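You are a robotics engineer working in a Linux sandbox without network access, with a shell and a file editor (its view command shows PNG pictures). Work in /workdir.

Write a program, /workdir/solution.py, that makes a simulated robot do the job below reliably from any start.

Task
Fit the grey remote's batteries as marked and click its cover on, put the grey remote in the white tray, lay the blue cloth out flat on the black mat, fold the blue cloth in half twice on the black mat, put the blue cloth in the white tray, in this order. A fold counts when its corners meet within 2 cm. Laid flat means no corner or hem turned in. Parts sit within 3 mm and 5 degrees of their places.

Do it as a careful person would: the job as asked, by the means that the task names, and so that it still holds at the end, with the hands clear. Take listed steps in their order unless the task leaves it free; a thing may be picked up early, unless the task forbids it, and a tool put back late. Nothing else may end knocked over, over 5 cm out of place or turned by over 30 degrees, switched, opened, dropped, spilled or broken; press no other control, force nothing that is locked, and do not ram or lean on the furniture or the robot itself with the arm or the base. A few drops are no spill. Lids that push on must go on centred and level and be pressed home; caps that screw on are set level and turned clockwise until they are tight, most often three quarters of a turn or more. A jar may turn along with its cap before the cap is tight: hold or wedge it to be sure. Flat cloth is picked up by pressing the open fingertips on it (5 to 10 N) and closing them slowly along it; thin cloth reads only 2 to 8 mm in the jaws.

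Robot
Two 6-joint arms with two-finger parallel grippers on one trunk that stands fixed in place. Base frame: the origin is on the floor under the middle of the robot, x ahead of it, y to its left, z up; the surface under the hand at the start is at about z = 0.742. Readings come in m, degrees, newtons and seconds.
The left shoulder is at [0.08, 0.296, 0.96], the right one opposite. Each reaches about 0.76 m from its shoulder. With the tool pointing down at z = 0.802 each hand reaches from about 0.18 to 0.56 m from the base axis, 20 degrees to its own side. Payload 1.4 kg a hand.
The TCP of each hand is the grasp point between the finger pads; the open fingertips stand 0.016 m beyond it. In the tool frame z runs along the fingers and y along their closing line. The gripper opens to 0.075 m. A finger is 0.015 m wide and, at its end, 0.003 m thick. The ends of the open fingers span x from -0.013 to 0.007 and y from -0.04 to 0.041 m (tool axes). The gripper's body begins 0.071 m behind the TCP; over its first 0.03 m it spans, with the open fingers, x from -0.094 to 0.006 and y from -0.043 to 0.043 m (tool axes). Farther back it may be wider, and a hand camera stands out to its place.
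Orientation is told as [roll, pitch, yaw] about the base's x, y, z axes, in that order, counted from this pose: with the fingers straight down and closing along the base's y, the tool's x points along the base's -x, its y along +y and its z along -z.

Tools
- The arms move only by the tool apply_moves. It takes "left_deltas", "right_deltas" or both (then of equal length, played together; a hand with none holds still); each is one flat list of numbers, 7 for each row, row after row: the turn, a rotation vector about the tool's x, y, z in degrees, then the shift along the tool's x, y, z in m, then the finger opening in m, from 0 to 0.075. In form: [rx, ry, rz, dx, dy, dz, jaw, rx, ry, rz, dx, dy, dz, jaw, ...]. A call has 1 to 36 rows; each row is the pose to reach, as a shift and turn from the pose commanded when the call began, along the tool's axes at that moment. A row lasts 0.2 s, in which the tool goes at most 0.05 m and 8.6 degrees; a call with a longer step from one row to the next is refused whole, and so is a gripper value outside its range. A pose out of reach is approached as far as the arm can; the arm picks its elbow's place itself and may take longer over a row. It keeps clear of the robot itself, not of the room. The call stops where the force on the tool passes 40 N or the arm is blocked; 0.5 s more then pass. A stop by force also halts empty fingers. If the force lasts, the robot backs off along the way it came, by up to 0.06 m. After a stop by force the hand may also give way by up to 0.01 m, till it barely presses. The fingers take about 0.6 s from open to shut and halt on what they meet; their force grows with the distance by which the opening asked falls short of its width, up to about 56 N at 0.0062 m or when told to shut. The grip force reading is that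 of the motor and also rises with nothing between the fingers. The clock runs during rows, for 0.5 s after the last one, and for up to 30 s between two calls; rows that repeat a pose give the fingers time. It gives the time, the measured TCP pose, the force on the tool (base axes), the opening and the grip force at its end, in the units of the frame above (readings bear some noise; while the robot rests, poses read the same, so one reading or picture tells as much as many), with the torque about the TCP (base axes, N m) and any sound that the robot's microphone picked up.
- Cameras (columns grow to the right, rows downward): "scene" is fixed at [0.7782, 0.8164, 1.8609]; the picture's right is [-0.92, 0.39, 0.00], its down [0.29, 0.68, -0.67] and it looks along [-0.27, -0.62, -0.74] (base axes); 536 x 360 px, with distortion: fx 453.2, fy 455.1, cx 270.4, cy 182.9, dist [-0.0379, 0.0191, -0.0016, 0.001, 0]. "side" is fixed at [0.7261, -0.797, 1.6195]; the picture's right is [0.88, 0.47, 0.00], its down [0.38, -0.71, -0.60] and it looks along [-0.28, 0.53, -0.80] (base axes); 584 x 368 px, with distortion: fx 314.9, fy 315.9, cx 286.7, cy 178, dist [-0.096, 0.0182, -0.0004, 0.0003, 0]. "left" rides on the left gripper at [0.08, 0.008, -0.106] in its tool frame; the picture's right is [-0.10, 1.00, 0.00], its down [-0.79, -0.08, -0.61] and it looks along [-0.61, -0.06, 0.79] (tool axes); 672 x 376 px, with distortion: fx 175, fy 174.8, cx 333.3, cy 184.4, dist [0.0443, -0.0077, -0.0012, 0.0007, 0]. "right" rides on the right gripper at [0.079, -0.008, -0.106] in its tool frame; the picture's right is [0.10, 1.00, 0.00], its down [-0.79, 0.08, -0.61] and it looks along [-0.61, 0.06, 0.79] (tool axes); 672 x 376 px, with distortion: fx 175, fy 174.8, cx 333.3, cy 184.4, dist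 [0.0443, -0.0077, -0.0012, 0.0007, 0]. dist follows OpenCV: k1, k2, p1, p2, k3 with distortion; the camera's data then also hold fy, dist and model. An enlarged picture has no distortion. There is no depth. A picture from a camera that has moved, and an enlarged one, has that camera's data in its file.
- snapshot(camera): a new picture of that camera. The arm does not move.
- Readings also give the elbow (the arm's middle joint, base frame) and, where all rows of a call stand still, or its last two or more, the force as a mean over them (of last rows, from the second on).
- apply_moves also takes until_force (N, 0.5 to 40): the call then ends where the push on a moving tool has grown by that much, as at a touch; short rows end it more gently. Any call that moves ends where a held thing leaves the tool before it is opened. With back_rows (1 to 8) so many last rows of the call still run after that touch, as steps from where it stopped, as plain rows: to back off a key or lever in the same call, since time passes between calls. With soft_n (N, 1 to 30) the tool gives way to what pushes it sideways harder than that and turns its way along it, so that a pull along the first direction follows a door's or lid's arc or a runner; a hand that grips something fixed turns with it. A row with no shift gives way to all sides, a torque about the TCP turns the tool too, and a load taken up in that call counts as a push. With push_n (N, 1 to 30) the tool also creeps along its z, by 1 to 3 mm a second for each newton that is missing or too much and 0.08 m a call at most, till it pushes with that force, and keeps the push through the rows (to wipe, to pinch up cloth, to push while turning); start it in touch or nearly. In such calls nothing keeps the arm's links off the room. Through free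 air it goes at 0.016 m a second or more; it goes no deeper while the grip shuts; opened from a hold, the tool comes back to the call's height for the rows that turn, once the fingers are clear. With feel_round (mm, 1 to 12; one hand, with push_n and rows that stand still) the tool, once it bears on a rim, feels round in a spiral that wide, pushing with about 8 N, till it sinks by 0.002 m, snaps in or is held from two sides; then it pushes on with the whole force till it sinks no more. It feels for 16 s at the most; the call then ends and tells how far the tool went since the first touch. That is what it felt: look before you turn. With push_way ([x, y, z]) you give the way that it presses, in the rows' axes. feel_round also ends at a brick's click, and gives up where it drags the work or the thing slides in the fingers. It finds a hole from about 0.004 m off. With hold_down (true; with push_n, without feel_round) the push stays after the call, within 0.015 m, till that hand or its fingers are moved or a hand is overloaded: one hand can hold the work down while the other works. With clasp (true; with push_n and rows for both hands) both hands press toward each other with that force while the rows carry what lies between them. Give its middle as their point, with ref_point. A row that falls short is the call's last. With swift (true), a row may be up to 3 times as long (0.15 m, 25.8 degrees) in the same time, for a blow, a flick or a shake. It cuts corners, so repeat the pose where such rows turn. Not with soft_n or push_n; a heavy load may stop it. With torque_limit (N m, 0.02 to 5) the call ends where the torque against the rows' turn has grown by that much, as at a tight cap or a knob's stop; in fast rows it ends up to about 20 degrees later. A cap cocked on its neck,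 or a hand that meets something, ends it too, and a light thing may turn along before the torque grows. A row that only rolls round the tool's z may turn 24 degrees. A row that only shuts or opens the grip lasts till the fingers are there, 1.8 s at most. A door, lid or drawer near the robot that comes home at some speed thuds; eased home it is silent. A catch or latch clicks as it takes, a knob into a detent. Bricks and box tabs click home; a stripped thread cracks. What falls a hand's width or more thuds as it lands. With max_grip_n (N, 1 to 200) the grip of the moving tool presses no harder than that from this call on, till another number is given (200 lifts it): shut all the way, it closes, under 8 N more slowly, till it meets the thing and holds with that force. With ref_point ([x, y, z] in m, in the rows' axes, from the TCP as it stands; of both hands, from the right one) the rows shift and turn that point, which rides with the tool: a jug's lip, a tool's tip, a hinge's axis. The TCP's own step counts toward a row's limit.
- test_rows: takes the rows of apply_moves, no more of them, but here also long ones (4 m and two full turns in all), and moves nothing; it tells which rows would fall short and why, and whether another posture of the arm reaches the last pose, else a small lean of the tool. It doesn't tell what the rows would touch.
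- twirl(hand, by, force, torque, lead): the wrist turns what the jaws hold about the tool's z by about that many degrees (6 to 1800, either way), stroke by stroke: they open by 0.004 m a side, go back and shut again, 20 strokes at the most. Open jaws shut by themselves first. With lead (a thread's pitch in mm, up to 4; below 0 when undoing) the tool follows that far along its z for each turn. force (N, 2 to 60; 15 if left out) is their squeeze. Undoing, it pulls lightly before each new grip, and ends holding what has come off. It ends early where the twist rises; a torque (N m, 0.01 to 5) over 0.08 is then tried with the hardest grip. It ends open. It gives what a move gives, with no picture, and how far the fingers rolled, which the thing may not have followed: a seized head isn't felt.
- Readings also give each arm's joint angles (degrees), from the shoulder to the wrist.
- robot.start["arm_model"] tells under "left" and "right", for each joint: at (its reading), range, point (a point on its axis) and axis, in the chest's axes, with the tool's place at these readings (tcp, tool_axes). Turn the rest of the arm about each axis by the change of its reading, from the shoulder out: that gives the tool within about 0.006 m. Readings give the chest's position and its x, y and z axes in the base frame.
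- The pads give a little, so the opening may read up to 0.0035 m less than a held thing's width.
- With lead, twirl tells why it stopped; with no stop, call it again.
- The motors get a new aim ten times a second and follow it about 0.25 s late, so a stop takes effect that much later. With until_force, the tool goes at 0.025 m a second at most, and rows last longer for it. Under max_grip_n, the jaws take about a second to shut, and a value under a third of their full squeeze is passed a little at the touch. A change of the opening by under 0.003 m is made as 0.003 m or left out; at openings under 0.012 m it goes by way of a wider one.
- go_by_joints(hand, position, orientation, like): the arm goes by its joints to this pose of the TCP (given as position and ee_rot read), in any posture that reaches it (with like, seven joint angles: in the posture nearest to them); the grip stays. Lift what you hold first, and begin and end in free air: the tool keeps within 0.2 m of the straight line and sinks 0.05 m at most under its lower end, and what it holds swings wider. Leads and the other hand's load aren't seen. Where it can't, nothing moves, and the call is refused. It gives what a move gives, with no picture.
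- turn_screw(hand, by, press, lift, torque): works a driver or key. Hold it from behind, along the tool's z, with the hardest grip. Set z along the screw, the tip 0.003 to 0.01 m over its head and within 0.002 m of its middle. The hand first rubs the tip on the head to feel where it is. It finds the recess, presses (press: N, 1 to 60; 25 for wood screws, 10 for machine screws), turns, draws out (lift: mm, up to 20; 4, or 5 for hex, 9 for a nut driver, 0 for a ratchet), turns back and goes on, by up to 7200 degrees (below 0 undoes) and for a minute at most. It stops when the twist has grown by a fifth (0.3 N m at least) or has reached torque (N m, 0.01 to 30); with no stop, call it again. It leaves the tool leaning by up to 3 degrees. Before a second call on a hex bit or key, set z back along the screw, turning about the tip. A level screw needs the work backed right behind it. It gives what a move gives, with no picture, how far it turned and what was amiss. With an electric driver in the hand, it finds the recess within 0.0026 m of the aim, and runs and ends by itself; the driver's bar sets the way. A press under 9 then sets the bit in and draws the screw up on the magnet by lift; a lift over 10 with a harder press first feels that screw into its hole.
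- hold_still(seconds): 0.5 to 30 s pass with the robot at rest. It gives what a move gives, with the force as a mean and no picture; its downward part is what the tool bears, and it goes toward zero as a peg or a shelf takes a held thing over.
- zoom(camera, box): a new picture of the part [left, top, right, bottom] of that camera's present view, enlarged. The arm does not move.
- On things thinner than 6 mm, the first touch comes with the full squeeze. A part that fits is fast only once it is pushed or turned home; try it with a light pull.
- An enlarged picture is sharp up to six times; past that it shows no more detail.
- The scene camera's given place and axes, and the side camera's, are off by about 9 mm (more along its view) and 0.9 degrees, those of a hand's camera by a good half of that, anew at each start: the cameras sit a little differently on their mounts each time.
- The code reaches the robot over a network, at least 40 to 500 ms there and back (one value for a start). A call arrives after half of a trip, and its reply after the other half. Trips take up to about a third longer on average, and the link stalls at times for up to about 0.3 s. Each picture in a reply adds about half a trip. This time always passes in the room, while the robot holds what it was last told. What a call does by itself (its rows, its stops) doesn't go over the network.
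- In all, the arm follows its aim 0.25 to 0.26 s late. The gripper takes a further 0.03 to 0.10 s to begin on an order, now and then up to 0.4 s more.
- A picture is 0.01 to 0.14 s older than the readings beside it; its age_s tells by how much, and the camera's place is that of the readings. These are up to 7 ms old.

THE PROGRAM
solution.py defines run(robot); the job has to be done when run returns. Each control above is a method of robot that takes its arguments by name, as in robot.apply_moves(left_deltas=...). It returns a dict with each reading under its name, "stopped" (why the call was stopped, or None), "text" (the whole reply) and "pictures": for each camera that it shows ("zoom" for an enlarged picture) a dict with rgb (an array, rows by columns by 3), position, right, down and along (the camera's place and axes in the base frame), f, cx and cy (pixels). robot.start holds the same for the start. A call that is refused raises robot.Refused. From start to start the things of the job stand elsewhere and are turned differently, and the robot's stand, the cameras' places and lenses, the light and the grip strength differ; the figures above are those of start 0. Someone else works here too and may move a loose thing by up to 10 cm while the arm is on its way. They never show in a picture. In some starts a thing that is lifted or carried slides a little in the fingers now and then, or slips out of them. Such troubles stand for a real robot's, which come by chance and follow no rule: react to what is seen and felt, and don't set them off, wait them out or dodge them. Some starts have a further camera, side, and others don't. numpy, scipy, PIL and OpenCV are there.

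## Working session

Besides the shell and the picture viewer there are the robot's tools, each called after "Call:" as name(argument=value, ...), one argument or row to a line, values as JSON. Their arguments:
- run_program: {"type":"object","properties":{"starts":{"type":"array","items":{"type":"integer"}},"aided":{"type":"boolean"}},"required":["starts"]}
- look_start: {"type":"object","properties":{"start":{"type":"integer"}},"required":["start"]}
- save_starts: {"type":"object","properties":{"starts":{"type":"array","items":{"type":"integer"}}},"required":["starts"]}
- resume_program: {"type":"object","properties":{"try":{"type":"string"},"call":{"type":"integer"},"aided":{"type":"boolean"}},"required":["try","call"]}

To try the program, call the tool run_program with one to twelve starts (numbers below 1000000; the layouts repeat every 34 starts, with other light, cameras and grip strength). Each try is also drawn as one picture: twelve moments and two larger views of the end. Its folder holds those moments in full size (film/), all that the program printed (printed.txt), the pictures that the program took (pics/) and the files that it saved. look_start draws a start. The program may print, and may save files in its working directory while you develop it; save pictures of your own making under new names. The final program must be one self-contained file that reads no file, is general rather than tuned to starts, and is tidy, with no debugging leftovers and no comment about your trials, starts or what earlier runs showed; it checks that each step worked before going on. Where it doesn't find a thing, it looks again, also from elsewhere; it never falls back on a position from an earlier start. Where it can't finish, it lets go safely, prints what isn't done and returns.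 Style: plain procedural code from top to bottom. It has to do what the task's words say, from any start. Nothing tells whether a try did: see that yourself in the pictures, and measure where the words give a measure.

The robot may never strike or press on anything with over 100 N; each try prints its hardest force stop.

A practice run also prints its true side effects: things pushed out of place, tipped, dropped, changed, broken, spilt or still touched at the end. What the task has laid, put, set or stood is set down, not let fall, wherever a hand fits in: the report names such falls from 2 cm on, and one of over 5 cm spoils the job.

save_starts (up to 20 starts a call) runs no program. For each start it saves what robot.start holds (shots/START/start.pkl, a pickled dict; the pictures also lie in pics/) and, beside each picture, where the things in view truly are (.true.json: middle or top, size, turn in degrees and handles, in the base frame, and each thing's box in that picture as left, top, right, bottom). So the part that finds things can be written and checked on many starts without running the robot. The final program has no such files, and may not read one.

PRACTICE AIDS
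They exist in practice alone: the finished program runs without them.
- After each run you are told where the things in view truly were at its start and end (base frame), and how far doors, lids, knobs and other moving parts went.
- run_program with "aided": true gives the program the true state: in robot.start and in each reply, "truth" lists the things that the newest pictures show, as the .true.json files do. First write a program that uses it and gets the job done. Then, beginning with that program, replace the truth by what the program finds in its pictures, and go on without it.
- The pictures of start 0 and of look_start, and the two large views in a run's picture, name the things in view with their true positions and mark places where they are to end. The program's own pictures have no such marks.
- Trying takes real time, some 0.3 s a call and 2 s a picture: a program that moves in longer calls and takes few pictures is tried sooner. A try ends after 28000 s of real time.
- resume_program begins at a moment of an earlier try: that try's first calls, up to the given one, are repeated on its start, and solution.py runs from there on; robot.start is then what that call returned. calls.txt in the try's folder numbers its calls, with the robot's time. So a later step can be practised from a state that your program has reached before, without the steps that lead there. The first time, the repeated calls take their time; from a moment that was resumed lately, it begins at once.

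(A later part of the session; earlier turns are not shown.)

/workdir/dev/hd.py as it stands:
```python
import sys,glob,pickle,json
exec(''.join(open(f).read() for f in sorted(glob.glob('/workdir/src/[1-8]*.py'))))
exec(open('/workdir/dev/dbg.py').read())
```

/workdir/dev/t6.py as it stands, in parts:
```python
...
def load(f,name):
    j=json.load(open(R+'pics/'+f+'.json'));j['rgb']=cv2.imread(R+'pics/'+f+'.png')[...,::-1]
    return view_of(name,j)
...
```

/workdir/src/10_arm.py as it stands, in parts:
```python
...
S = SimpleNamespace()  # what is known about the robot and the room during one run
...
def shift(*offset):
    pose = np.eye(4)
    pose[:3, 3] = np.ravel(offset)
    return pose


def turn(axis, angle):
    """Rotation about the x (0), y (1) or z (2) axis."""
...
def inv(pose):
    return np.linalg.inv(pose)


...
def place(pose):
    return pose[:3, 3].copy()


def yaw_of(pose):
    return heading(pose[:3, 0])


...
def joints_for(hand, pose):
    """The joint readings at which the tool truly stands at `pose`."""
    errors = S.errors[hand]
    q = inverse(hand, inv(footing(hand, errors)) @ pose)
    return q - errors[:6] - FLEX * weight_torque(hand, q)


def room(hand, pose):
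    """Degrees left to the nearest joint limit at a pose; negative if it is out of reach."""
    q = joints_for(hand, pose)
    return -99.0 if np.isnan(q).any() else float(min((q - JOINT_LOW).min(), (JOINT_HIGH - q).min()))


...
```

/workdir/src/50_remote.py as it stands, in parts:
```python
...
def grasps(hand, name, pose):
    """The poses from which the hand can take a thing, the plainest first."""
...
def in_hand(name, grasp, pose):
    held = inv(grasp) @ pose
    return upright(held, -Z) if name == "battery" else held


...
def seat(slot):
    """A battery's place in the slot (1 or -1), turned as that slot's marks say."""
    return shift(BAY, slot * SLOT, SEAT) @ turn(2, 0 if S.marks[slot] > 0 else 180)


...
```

```bash
cd /workdir; cat > dev/t11.py <<'E'
exec(open('/workdir/dev/hd.py').read())
run='runs/101_start49'
S.__dict__.update(pickle.load(open(run+'/cal.pkl','rb')))
print(S.mat[:2,3],yaw_of(S.mat))
for f in sorted(glob.glob(run+'/f0[4-6].view')):
    v,th=pickle.load(open(f,'rb'));print(f,[(n,place(p),round(yaw_of(p))) for p,n in th])
    for p,n in th: S.__dict__.setdefault('place',{})[n]=p
S.marks={1:-1,-1:-1}
g=S.place['remote']@seat(1)
for k,grasp in enumerate(grasps('left','battery',S.place['battery'])):
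    down=g@inv(in_hand('battery',grasp,S.place['battery']))
    if k<8: print(np.round(joints_for('left',grasp)),np.round(joints_for('left',down)),[[round(room('left',shift(0,0,u)@down@turn(1,t))) for u in(0,.05)] for t in(0,9,-9)])
E
python dev/t11.py
```

```text
[ 0.5272 -0.192 ] -0.43890459280031224
runs/101_start49/f04.view [('remote', array([ 0.4082, -0.0695,  0.7445]), -137)]
runs/101_start49/f05.view [('battery', array([0.4131, 0.159 , 0.7466]), -115)]
runs/101_start49/f06.view [('battery', array([0.4135, 0.1594, 0.7465]), -115)]
[ 14.  41. 101.  38.  92.  77.] [ 55.  73.  35.  72.  90. -84.] [[8, -5], [0, -99], [13, 2]]
[ 27.  40. 103.  37.  92. -90.] [45. 70. 41. 69. 90. 86.] [[14, 6], [14, 6], [13, 3]]
[ 12.  43. 100.  40.  86.  74.] [ 57.  76.  30.  75.  96. -82.] [[3, -99], [-99, -99], [10, -3]]
[ 17.  40. 102.  37.  98.  80.] [ 53.  71.  39.  70.  84. -86.] [[12, 1], [7, -99], [14, 4]]
[ 30.  41. 103.  37.  98. -87.] [43. 71. 41. 69. 84. 84.] [[14, 6], [11, 4], [14, 5]]
[ 14.  36. 112.  25.  90.  76.] [ 55.  73.  35.  72.  90. -84.] [[8, -6], [0, -99], [13, 2]]
[15. 48. 90. 51. 93. 78.] [ 55.  73.  35.  72.  90. -84.] [[8, -6], [0, -99], [13, 2]]
[ 25.  40. 103.  38.  86. -93.] [48. 70. 41. 69. 96. 89.] [[14, 4], [14, 6], [11, -1]]
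```

```bash
cd /workdir; wc -l src/*.py dev/*.py
```

```text
   249 src/10_arm.py
   252 src/20_motion.py
   307 src/30_camera.py
   235 src/40_parts.py
   501 src/50_remote.py
   148 src/60_see.py
   254 src/70_hold.py
   193 src/75_spread.py
   137 src/80_cloth.py
    58 src/90_run.py
   229 dev/c0.py
    16 dev/c1.py
    43 dev/cal1.py
    47 dev/cal2.py
    16 dev/cal3.py
     9 dev/calls.py
     7 dev/cl.py
   113 dev/dbg.py
    13 dev/e1.py
     9 dev/e10.py
    10 dev/e11.py
    16 dev/e12.py
    77 dev/e13.py
    19 dev/e2.py
    18 dev/e3.py
    29 dev/e4.py
    19 dev/e5.py
    17 dev/e6.py
    28 dev/e7.py
    36 dev/e8.py
    13 dev/e9.py
     4 dev/full.py
     3 dev/fv.py
    17 dev/g.py
     3 dev/hd.py
    18 dev/kin.py
   112 dev/lib0.py
    11 dev/m.py
    18 dev/mont.py
     7 dev/off.py
     1 dev/p.py
    22 dev/reach.py
     6 dev/sub.py
    13 dev/summ.py
    12 dev/sv.py
    19 dev/t.py
    15 dev/t10.py
    12 dev/t11.py
    20 dev/t2.py
    10 dev/t3.py
    10 dev/t4.py
    28 dev/t5.py
    19 dev/t6.py
    12 dev/t7.py
    21 dev/t8.py
    10 dev/t9.py
    13 dev/x.py
    32 dev/x1.py
  3586 total
```

```bash
cd /workdir; cat src/10_arm.py src/20_motion.py
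```

```text
"""Fit the remote's batteries and cover, then spread, fold and stow the cloth.

Poses are 4 x 4 matrices in the base frame, lengths are metres and angles degrees.
"""
from itertools import permutations, product, takewhile
from types import SimpleNamespace

import cv2
import numpy as np
from scipy.ndimage import map_coordinates
from scipy.optimize import least_squares
from scipy.spatial.transform import Rotation

HANDS = ("left", "right")
SIDE = {"left": 1, "right": -1}
OTHER = {"left": "right", "right": "left"}
X, Y, Z = np.eye(3)

MAT_Z = 0.742
TABLE_Z = 0.740
MAT_SIZE = 0.42
TIP = 0.016  # the fingertips stand this far beyond the TCP
OPEN = 0.075

S = SimpleNamespace()  # what is known about the robot and the room during one run


class Failed(Exception):
    """A step cannot be done as planned."""


MISHAPS = Failed, ValueError, IndexError, cv2.error  # a picture that shows nothing of use also upsets the sums


# ---------------------------------------------------------------- geometry

def unit(v):
    return np.asarray(v, float) / (np.linalg.norm(v, axis=-1, keepdims=True) + 1e-12)


def wrap(angle, period=360):
    return (angle + period / 2) % period - period / 2


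def heading(v):
    return np.degrees(np.arctan2(v[1], v[0]))


def way(angle):
    return np.array([np.cos(np.radians(angle)), np.sin(np.radians(angle)), 0.0])


def at_height(point, z):
    return np.array([point[0], point[1], z])


def shift(*offset):
    pose = np.eye(4)
    pose[:3, 3] = np.ravel(offset)
    return pose


def turn(axis, angle):
    """Rotation about the x (0), y (1) or z (2) axis."""
    c, s = np.cos(np.radians(angle)), np.sin(np.radians(angle))
    i, j = (axis + 1) % 3, (axis + 2) % 3
    pose = np.eye(4)
    pose[i, i], pose[i, j], pose[j, i], pose[j, j] = c, -s, s, c
    return pose


def twist(vector):
    pose = np.eye(4)
    pose[:3, :3] = cv2.Rodrigues(np.radians(np.asarray(vector, float)))[0]
    return pose


def twist_of(pose):
    return Rotation.from_matrix(pose[:3, :3]).as_rotvec(degrees=True)


def nudge(step):
    """Pose from three shifts in mm and a rotation vector in degrees."""
    return shift(np.asarray(step[:3]) / 1000) @ twist(step[3:6])


def inv(pose):
    return np.linalg.inv(pose)


def carry(pose, points):
    return np.asarray(points) @ pose[:3, :3].T + pose[:3, 3]


def place(pose):
    return pose[:3, 3].copy()


def yaw_of(pose):
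    return heading(pose[:3, 0])


def moved_to(pose, point):
    return shift(point - place(pose)) @ pose


def between(a, b, part):
    turned = a @ twist(twist_of(inv(a) @ b) * part)
    return moved_to(turned, place(a) + (place(b) - place(a)) * part)


def tool(point, yaw=0.0, lean=0.0, towards=None):
    """Tool pose with the fingers down, their tips swung by `lean` in the direction `towards`."""
    axis = np.cross(way(yaw if towards is None else towards), Z)
    return shift(point) @ twist(axis * lean) @ turn(2, yaw) @ turn(1, 180)


def by_tips(pose):
    """The TCP pose that puts the fingertips where `pose` is."""
    return pose @ shift(0, 0, -TIP)


# ---------------------------------------------------------------- kinematics

SHOULDER = {hand: np.array([0.06, 0.3 * SIDE[hand], 0.96]) for hand in HANDS}
UPPER_ARM, FOREARM, WRIST, HAND = 0.264, (-0.06, 0.245), 0.074, np.array([0.044, 0, 0.1663])
PLATFORM = np.array([[-0.1, -0.44, 0.805], [0.165, 0.44, 0.86]])  # the slab that carries the arms
JOINT_LOW = np.array([-148, -88, 27, -88, 2, -118.0])
JOINT_HIGH = np.array([173, 118, 175, 88, 178, 118.0])
LINK_MASS = (1.2, 0.9, 0.45, 0.4, 0.7)
FLEX = np.array([0, 0.04, 0, 0.33, 0.85, 0.15])  # degrees per N m of load
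PLAY = np.array([0.14, 0.03, 0.02, 0.04, 0.07, 0.05])  # backlash between motor and link
STIFFNESS = np.array([80, 80, 80, 10, 10, 10.0])  # N m per radian
FRICTION = np.array([[-0.3, -0.75, -0.9, -0.6, -0.45, -0.5], [0.3, 0.22, 0.45, 0.6, 0.45, 0.5]])  # degrees of lag, down and up
LOAD_FRICTION = np.array([0, 0.11, 0, 0, 0, 0])  # and more per N m of load


def chain(hand, q):
    """Tool pose, and each joint's point and axis, at the joint angles q."""
    side = SIDE[hand]
    a = shift(SHOULDER[hand]) @ turn(2, -side * q[0])
    b = a @ shift(0.02, 0, 0) @ turn(1, q[1])
    c = b @ shift(0, 0, UPPER_ARM) @ turn(1, q[2])
    d = c @ shift(FOREARM[0], 0, FOREARM[1]) @ turn(1, q[3])
    e = d @ shift(0, 0, WRIST) @ turn(0, -side * q[4])
    pose = e @ turn(1, q[5]) @ turn(0, side * 90) @ shift(HAND)
    points = np.array([link[:3, 3] for link in (a, b, c, d, e, e)])
    axes = np.array([-side * Z, b[:3, 1], b[:3, 1], b[:3, 1], -side * d[:3, 0], e[:3, 1]])
    return pose, points, axes


def forward(hand, q):
    return chain(hand, q)[0]


def inverse(hand, pose):
    """Joint angles for a tool pose, NaN where it is too far away."""
    side = SIDE[hand]
    wrist = carry(pose, -HAND) - SHOULDER[hand]
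    azimuth = heading(wrist)
    local = turn(2, -azimuth) @ pose
    pitch = np.arctan2(local[0, 2], local[2, 2]) % (2 * np.pi)
    q5 = np.degrees(np.arccos(np.clip(-side * local[1, 2], -1, 1)))
    x = np.hypot(wrist[0], wrist[1]) - 0.02 - WRIST * np.sin(pitch)
    z = wrist[2] - WRIST * np.cos(pitch)
    lower = np.hypot(*FOREARM)
    cosine = (x * x + z * z - UPPER_ARM ** 2 - lower ** 2) / (2 * UPPER_ARM * lower)
    if abs(cosine) > 1:
        return np.full(6, np.nan)
    bend = np.arccos(cosine)
    q2 = np.degrees(np.arctan2(x, z) - np.arctan2(lower * np.sin(bend), UPPER_ARM + lower * cosine))
    q3 = np.degrees(bend + np.arctan2(-FOREARM[0], FOREARM[1]))
    pitch = np.degrees(pitch)
    rest = (turn(1, pitch) @ turn(0, -side * q5)).T @ local @ turn(0, -side * 90)
    return np.array([-side * azimuth, q2, q3, pitch - q2 - q3, q5, np.degrees(np.arctan2(rest[0, 2], rest[0, 0]))])


def weight_torque(hand, q):
    pose, points, axes = chain(hand, q)
    centres = [(points[1] + points[2]) / 2, (points[2] + points[3]) / 2, (points[3] + points[4]) / 2,
               points[4] + 0.015 * pose[:3, 2], points[4] + pose[:3, :3] @ [0.005, 0, 0.07]]
    torque = np.zeros(6)
    for link, (centre, mass) in enumerate(zip(centres, LINK_MASS)):
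        arm = centre - points[:link + 2]
        torque[:link + 2] += 9.81 * mass * (axes[:link + 2, 1] * arm[:, 0] - axes[:link + 2, 0] * arm[:, 1])
    return torque


def friction(hand, q, rising):
    """By how much each joint's command must lead it, while its angle is rising or falling."""
    more = LOAD_FRICTION * np.abs(weight_torque(hand, q))
    return np.where(rising, FRICTION[1] + more, FRICTION[0] - more)


def footing(hand, errors):
    """How the arm's mount is truly displaced. errors: 6 joint offsets, 6 of the mount, 6 of the camera."""
    return shift(SHOULDER[hand]) @ nudge(errors[6:12]) @ shift(-SHOULDER[hand])


def true_pose(hand, q, errors=None):
    errors = S.errors[hand] if errors is None else errors
    return footing(hand, errors) @ forward(hand, q + errors[:6] + FLEX * weight_torque(hand, q))


def joints_for(hand, pose):
    """The joint readings at which the tool truly stands at `pose`."""
    errors = S.errors[hand]
    q = inverse(hand, inv(footing(hand, errors)) @ pose)
    return q - errors[:6] - FLEX * weight_torque(hand, q)


def room(hand, pose):
    """Degrees left to the nearest joint limit at a pose; negative if it is out of reach."""
    q = joints_for(hand, pose)
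    return -99.0 if np.isnan(q).any() else float(min((q - JOINT_LOW).min(), (JOINT_HIGH - q).min()))


def box_corners(xs, ys, zs):
    return np.array([(x, y, z) for x in xs for y in ys for z in zs], float)


def balls(hand, q):
    """The hand and the links of an arm as balls: rows of centre and radius."""
    pose, points, _ = chain(hand, q)
    body = np.vstack([np.insert(box_corners((-0.078, -0.015), (-0.027, 0.027), (-0.081, -0.125)), 3, 0.021, 1),
                      np.insert(box_corners((-0.052, 0), (-0.024, 0.024), [-0.032]), 3, 0.014, 1),
                      [(0.09, 0, -0.125, 0.02), (0.05, 0, -0.135, 0.014), (-0.044, 0, -0.166, 0.045)]])
    joints = np.vstack([points[0] - 0.08 * Z, points[1:5]])
    links = np.vstack([np.linspace(a, b, count) for a, b, count in zip(joints, joints[1:], (3, 7, 7, 2))])
    return np.column_stack([carry(pose, body[:, :3]), body[:, 3]]), np.insert(links, 3, 0.04, 1)


def apart(a, b):
    return (np.linalg.norm(a[:, None, :3] - b[:, :3], axis=2) - a[:, 3:] - b[:, 3]).min()


def clearance(hand, pose):
    """How far the hand at a pose stays from the robot's platform, its own arm's foot and the table."""
    q, gaps = joints_for(hand, pose), []
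    for body, links in (balls(hand, q), balls(hand, q + S.errors[hand][:6])):
        platform = np.linalg.norm(body[:, :3] - np.clip(body[:, :3], *PLATFORM), axis=1) - body[:, 3]
        gaps += [platform.min(), apart(body, links[:10]), (body[:, 2] - body[:, 3]).min() - MAT_Z]
    return min(gaps)


def reachable(hand, pose, margin=4, clear=0.006):
    return bool(room(hand, pose) > margin and clearance(hand, pose) > clear)


# ---------------------------------------------------------------- motion

def read_pose(hand):
    pose = shift(S.reading[hand + "_position"])
    pose[:3, :3] = Rotation.from_euler("xyz", S.reading[hand + "_ee_rot"], degrees=True).as_matrix()
    return pose @ turn(1, 180)


def note_joints(hand, pose):
    """Keep the motor angles, and the link angles that trail them by the backlash."""
    q = inverse(hand, pose)
    S.motor[hand] = np.delete(S.reading[hand + "_joint angles"], 2) if np.isnan(q).any() or q[2] < 22 else q
    S.link[hand] = np.clip(S.link.get(hand, S.motor[hand]), S.motor[hand] - PLAY, S.motor[hand] + PLAY)


def listen(reply):
    S.heard += [line for line in reply["text"].lower().splitlines() if line.startswith("heard")]
    return reply


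def note(reply):
    S.reading = listen(reply)
    for hand in HANDS:
        note_joints(hand, read_pose(hand))
    return reply


def now(hand):
    return true_pose(hand, S.link[hand])


def aim(hand):
    return true_pose(hand, S.goal[hand])


def gap(hand):
    return S.reading[hand + "_finger_gap"]


def rest(seconds):
    note(S.robot.hold_still(seconds=seconds))


def line(hand, poses, step=0.03):
    """Joint angles along straight lines from the present aim through the poses."""
    path, start = [], aim(hand)
    for pose in poses:
        count = int(np.ceil(max(np.linalg.norm(place(pose) - place(start)) / step,
                                np.linalg.norm(twist_of(inv(start) @ pose)) / 7, 1e-6)))
        path += [between(start, pose, k / count) for k in range(1, count + 1)]
        start = pose
    return track(hand, path)


def track(hand, poses):
    if min(room(hand, pose) for pose in poses) < 1:
        raise Failed(f"the {hand} hand cannot reach {np.round(place(poses[-1]), 3)}")
    return [joints_for(hand, pose) for pose in poses]


def with_friction(hand, path):
    """Commands that lead each joint by its friction, on the side to which it is going."""
    commands, last = [], S.link[hand]
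    lead = np.clip(S.command[hand] - last, friction(hand, last, False), friction(hand, last, True))
    for q in path:
        going = np.abs(q - last) > 0.06
        lead = np.where(going, friction(hand, q, q > last), lead)
        last = np.where(going, q, last)
        commands.append(np.clip(last + lead, JOINT_LOW, JOINT_HIGH - 0.5))
    return commands


def rows_needed(hand, start, end):
    """Into how many rows an even change of the joint angles must be cut."""
    for count in range(1, 200):
        poses = [forward(hand, q) for q in np.linspace(start, end, count + 1)]
        steps = (inv(a) @ b for a, b in zip(poses, poses[1:]))
        if all(np.linalg.norm(place(step)) < 0.047 and np.linalg.norm(twist_of(step)) < 8.3 for step in steps):
            return count
    raise Failed("a pose is out of reach")


def play(commands, jaws=None, **options):
    """Send rows of joint commands, for one hand or both; False if the call was stopped."""
    if any(np.isnan(rows).any() for rows in commands.values()):
        raise Failed("a pose is out of reach")
    count = max(len(rows) for rows in commands.values())
    rows = {hand: [] for hand in commands}
    last = {hand: S.command[hand] for hand in commands}
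    for k in range(count):
        goal = {hand: path[min(k, len(path) - 1)] for hand, path in commands.items()}
        parts = max(rows_needed(hand, last[hand], goal[hand]) for hand in commands)
        for hand in commands:
            jaw = (jaws or {}).get(hand, S.jaw[hand])
            jaw = jaw[min(k, len(jaw) - 1)] if np.ndim(jaw) else jaw
            rows[hand] += [(last[hand] + (goal[hand] - last[hand]) * n / parts, jaw) for n in range(1, parts + 1)]
        last = goal
    for first in range(0, len(rows[hand]), 36):
        deltas = {}
        for hand in commands:
            back = inv(forward(hand, S.command[hand]))
            steps = [(back @ forward(hand, q), jaw) for q, jaw in rows[hand][first:first + 36]]
            deltas[hand + "_deltas"] = [float(v) for step, jaw in steps for v in (*twist_of(step), *place(step), jaw)]
        try:
            reply = note(S.robot.apply_moves(**deltas, **options))
        except S.robot.Refused as refusal:
            raise Failed(f"a move was refused: {refusal}") from refusal
        short = bool(reply["stopped"]) or "short" in reply["text"]
        for hand in commands:
            S.command[hand], S.jaw[hand] = rows[hand][first:first + 36][-1]
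            if short or "push_n" in options:
                S.command[hand], S.goal[hand] = S.motor[hand].copy(), S.link[hand].copy()
                S.unsure.add(hand)
        if short:
            return False
    return True


def follow(paths, jaws=None, pause=0, **options):
    """Move along joint paths, then stand for `pause` rows."""
    commands = {hand: with_friction(hand, path) for hand, path in paths.items()}
    for hand, path in paths.items():
        S.goal[hand] = path[-1]
    return play({hand: rows + rows[-1:] * pause for hand, rows in commands.items()}, jaws, **options)


def go(hand, *poses, jaw=None, step=0.03, pause=0, **options):
    return follow({hand: line(hand, poses, step)}, None if jaw is None else {hand: jaw}, pause, **options)


def grip(hand, jaw, pause=0, **options):
    return play({hand: [S.command[hand]] * (1 + pause)}, {hand: jaw}, **options)


def bearing(hand, q, force):
    """The joint commands under which the soft arm, standing at q, presses its fingertips on with `force`."""
    pose, points, axes = chain(hand, q)
    give = np.degrees(np.cross(axes, carry(pose, [0, 0, TIP]) - points) @ force / STIFFNESS)
    return q + give + friction(hand, q, give > 0) * np.minimum(np.abs(give), 1) * [1, 1, 1, 0, 0, 0]


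def resync(hand):
    """After a stop or a push the commanded pose is not known; in free air, set it anew."""
    if hand in S.unsure:
        pose = forward(hand, S.command[hand])
        angles = Rotation.from_matrix((pose @ turn(1, 180))[:3, :3]).as_euler("xyz", degrees=True)
        try:
            note(S.robot.go_by_joints(hand=hand, position=place(pose).tolist(), orientation=angles.tolist()))
            S.unsure.discard(hand)
        except S.robot.Refused:
            pass


def swing(hand, *poses, step=0.04):
    """Joint angles from the present aim through the poses, evenly in every joint."""
    path = [S.goal[hand]]
    for end in track(hand, poses):
        far = np.linalg.norm(place(forward(hand, end)) - place(forward(hand, path[-1])))
        path += list(np.linspace(path[-1], end, int(max(far / step, np.abs(end - path[-1]).max() / 7.5)) + 2)[1:])
    return path[1:]


def together(paths):
    """Joint paths drawn out to the same length."""
    count = max(len(path) for path in paths.values())
    parts = np.arange(1, count + 1) / count
    return {hand: list(np.column_stack([np.interp(parts * len(path), range(len(path) + 1), angles) for angles in np.transpose([S.goal[hand], *path])]))
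            for hand, path in paths.items()}


def travel(hand, pose, jaw=None, pause=0):
    """Swing to a pose through free air."""
    resync(hand)
    if not follow({hand: swing(hand, pose)}, None if jaw is None else {hand: jaw}, pause):
        raise Failed(f"the {hand} arm was stopped on its way")


def glide(hand, pose, jaw=None, pause=0, **options):
    """Like travel, but with the tool on a straight line, bent outward where the robot itself is in the way."""
    resync(hand)
    path, start = swing(hand, pose), place(aim(hand))
    for k, q in enumerate(path[:-1]):
        station = moved_to(true_pose(hand, q), start + (place(pose) - start) * (k + 1) / len(path))
        options_here = (shift(out, 0, out / 3) @ station for out in np.arange(0, 0.09, 0.015))
        path[k] = next((joints_for(hand, option) for option in options_here if reachable(hand, option, 1)), q)
    if not follow({hand: path}, None if jaw is None else {hand: jaw}, pause, **options):
        raise Failed(f"the {hand} hand was stopped on its way")


def fingertips(hand):
    return carry(aim(hand), [0, 0, TIP])


def rise(hand, height, jaw=None):
    """Lift the fingertips to at least this height, giving way toward the shoulder at the end of the reach."""
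    start = aim(hand)
    up = max(height - fingertips(hand)[2], 0)
    inward = unit(at_height(SHOULDER[hand] - place(start), 0))
    for back in np.arange(0, 0.12, 0.01):
        pose = shift(up * Z + back * inward) @ start
        if room(hand, pose) > 1.5:
            return go(hand, pose, jaw=jaw, step=0.025) if up else True
    return False


def press(hand, force):
    """Push down with this force where the fingertips now stand; 0 eases the push off."""
    S.goal[hand] = S.link[hand].copy()
    start, end = S.command[hand], bearing(hand, S.link[hand], -force * Z)
    return play({hand: [start + (end - start) * part for part in (0.25, 0.5, 0.75, 1, 1)]})


def settle(hand, pose, within=0.001, tries=6, height=0.0028):
    """Edge the tool to a nearby pose. The heavy joints move in jerks, so the wrist takes out the last millimetres."""
    for _ in range(tries):
        q, off = S.link[hand], place(pose) - place(now(hand))
        turned = twist_of(pose @ inv(now(hand)))
        if np.hypot(*off[:2]) < within and abs(off[2]) < height and np.linalg.norm(turned) < 1.5:
            return True
        if np.hypot(*off[:2]) > 0.004 or abs(off[2]) > height or np.linalg.norm(turned[:2]) > 1.5:
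            step = track(hand, [pose])[0] - q
            step[np.abs(step) < [0.1, 0.25, 0.25, 0.15, 0.15, 0.3]] = 0
        else:
            tcp, points, axes = chain(hand, q)
            effect = np.column_stack([np.cross(axes, place(tcp) - points)[:, :2], axes[:, 2] * 0.03])[3:]
            step = np.r_[0, 0, 0, np.degrees(np.linalg.solve(effect.T, [*off[:2], np.radians(turned[2]) * 0.03]))]
            step[np.abs(step) < [0, 0, 0, 0.08, 0.08, 0.3]] = 0
        sign, lag = np.sign(step), S.command[hand] - q
        lead = sign * np.maximum(sign * lag, 0.7 * np.abs(friction(hand, q, step > 0)))
        S.goal[hand] = q + step
        if not play({hand: [np.where(sign, q + 0.9 * step + lead, S.command[hand])] * 2}):
            return False
    return False


def begin(robot):
    S.__dict__.clear()
    S.robot, S.heard, S.unsure = robot, [], set(HANDS)
    S.motor, S.link, S.lens, S.mount, S.fixed, S.tint = {}, {}, {}, {}, {}, {}
    S.errors = {hand: ERROR_MEAN.copy() for hand in HANDS}
    note(robot.start)
    S.jaw = {hand: min(gap(hand), OPEN) for hand in HANDS}
    S.goal = {hand: S.link[hand].copy() for hand in HANDS}
    S.command = {hand: S.motor[hand].copy() for hand in HANDS}
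    for name, picture in robot.start["pictures"].items():
        S.lens[name], S.tint[name] = lens_of(picture), np.ones(3, np.float32)
        if name in HANDS:
            S.mount[name] = inv(read_pose(name)) @ given_pose(picture)
        else:
            S.fixed[name] = given_pose(picture)
```

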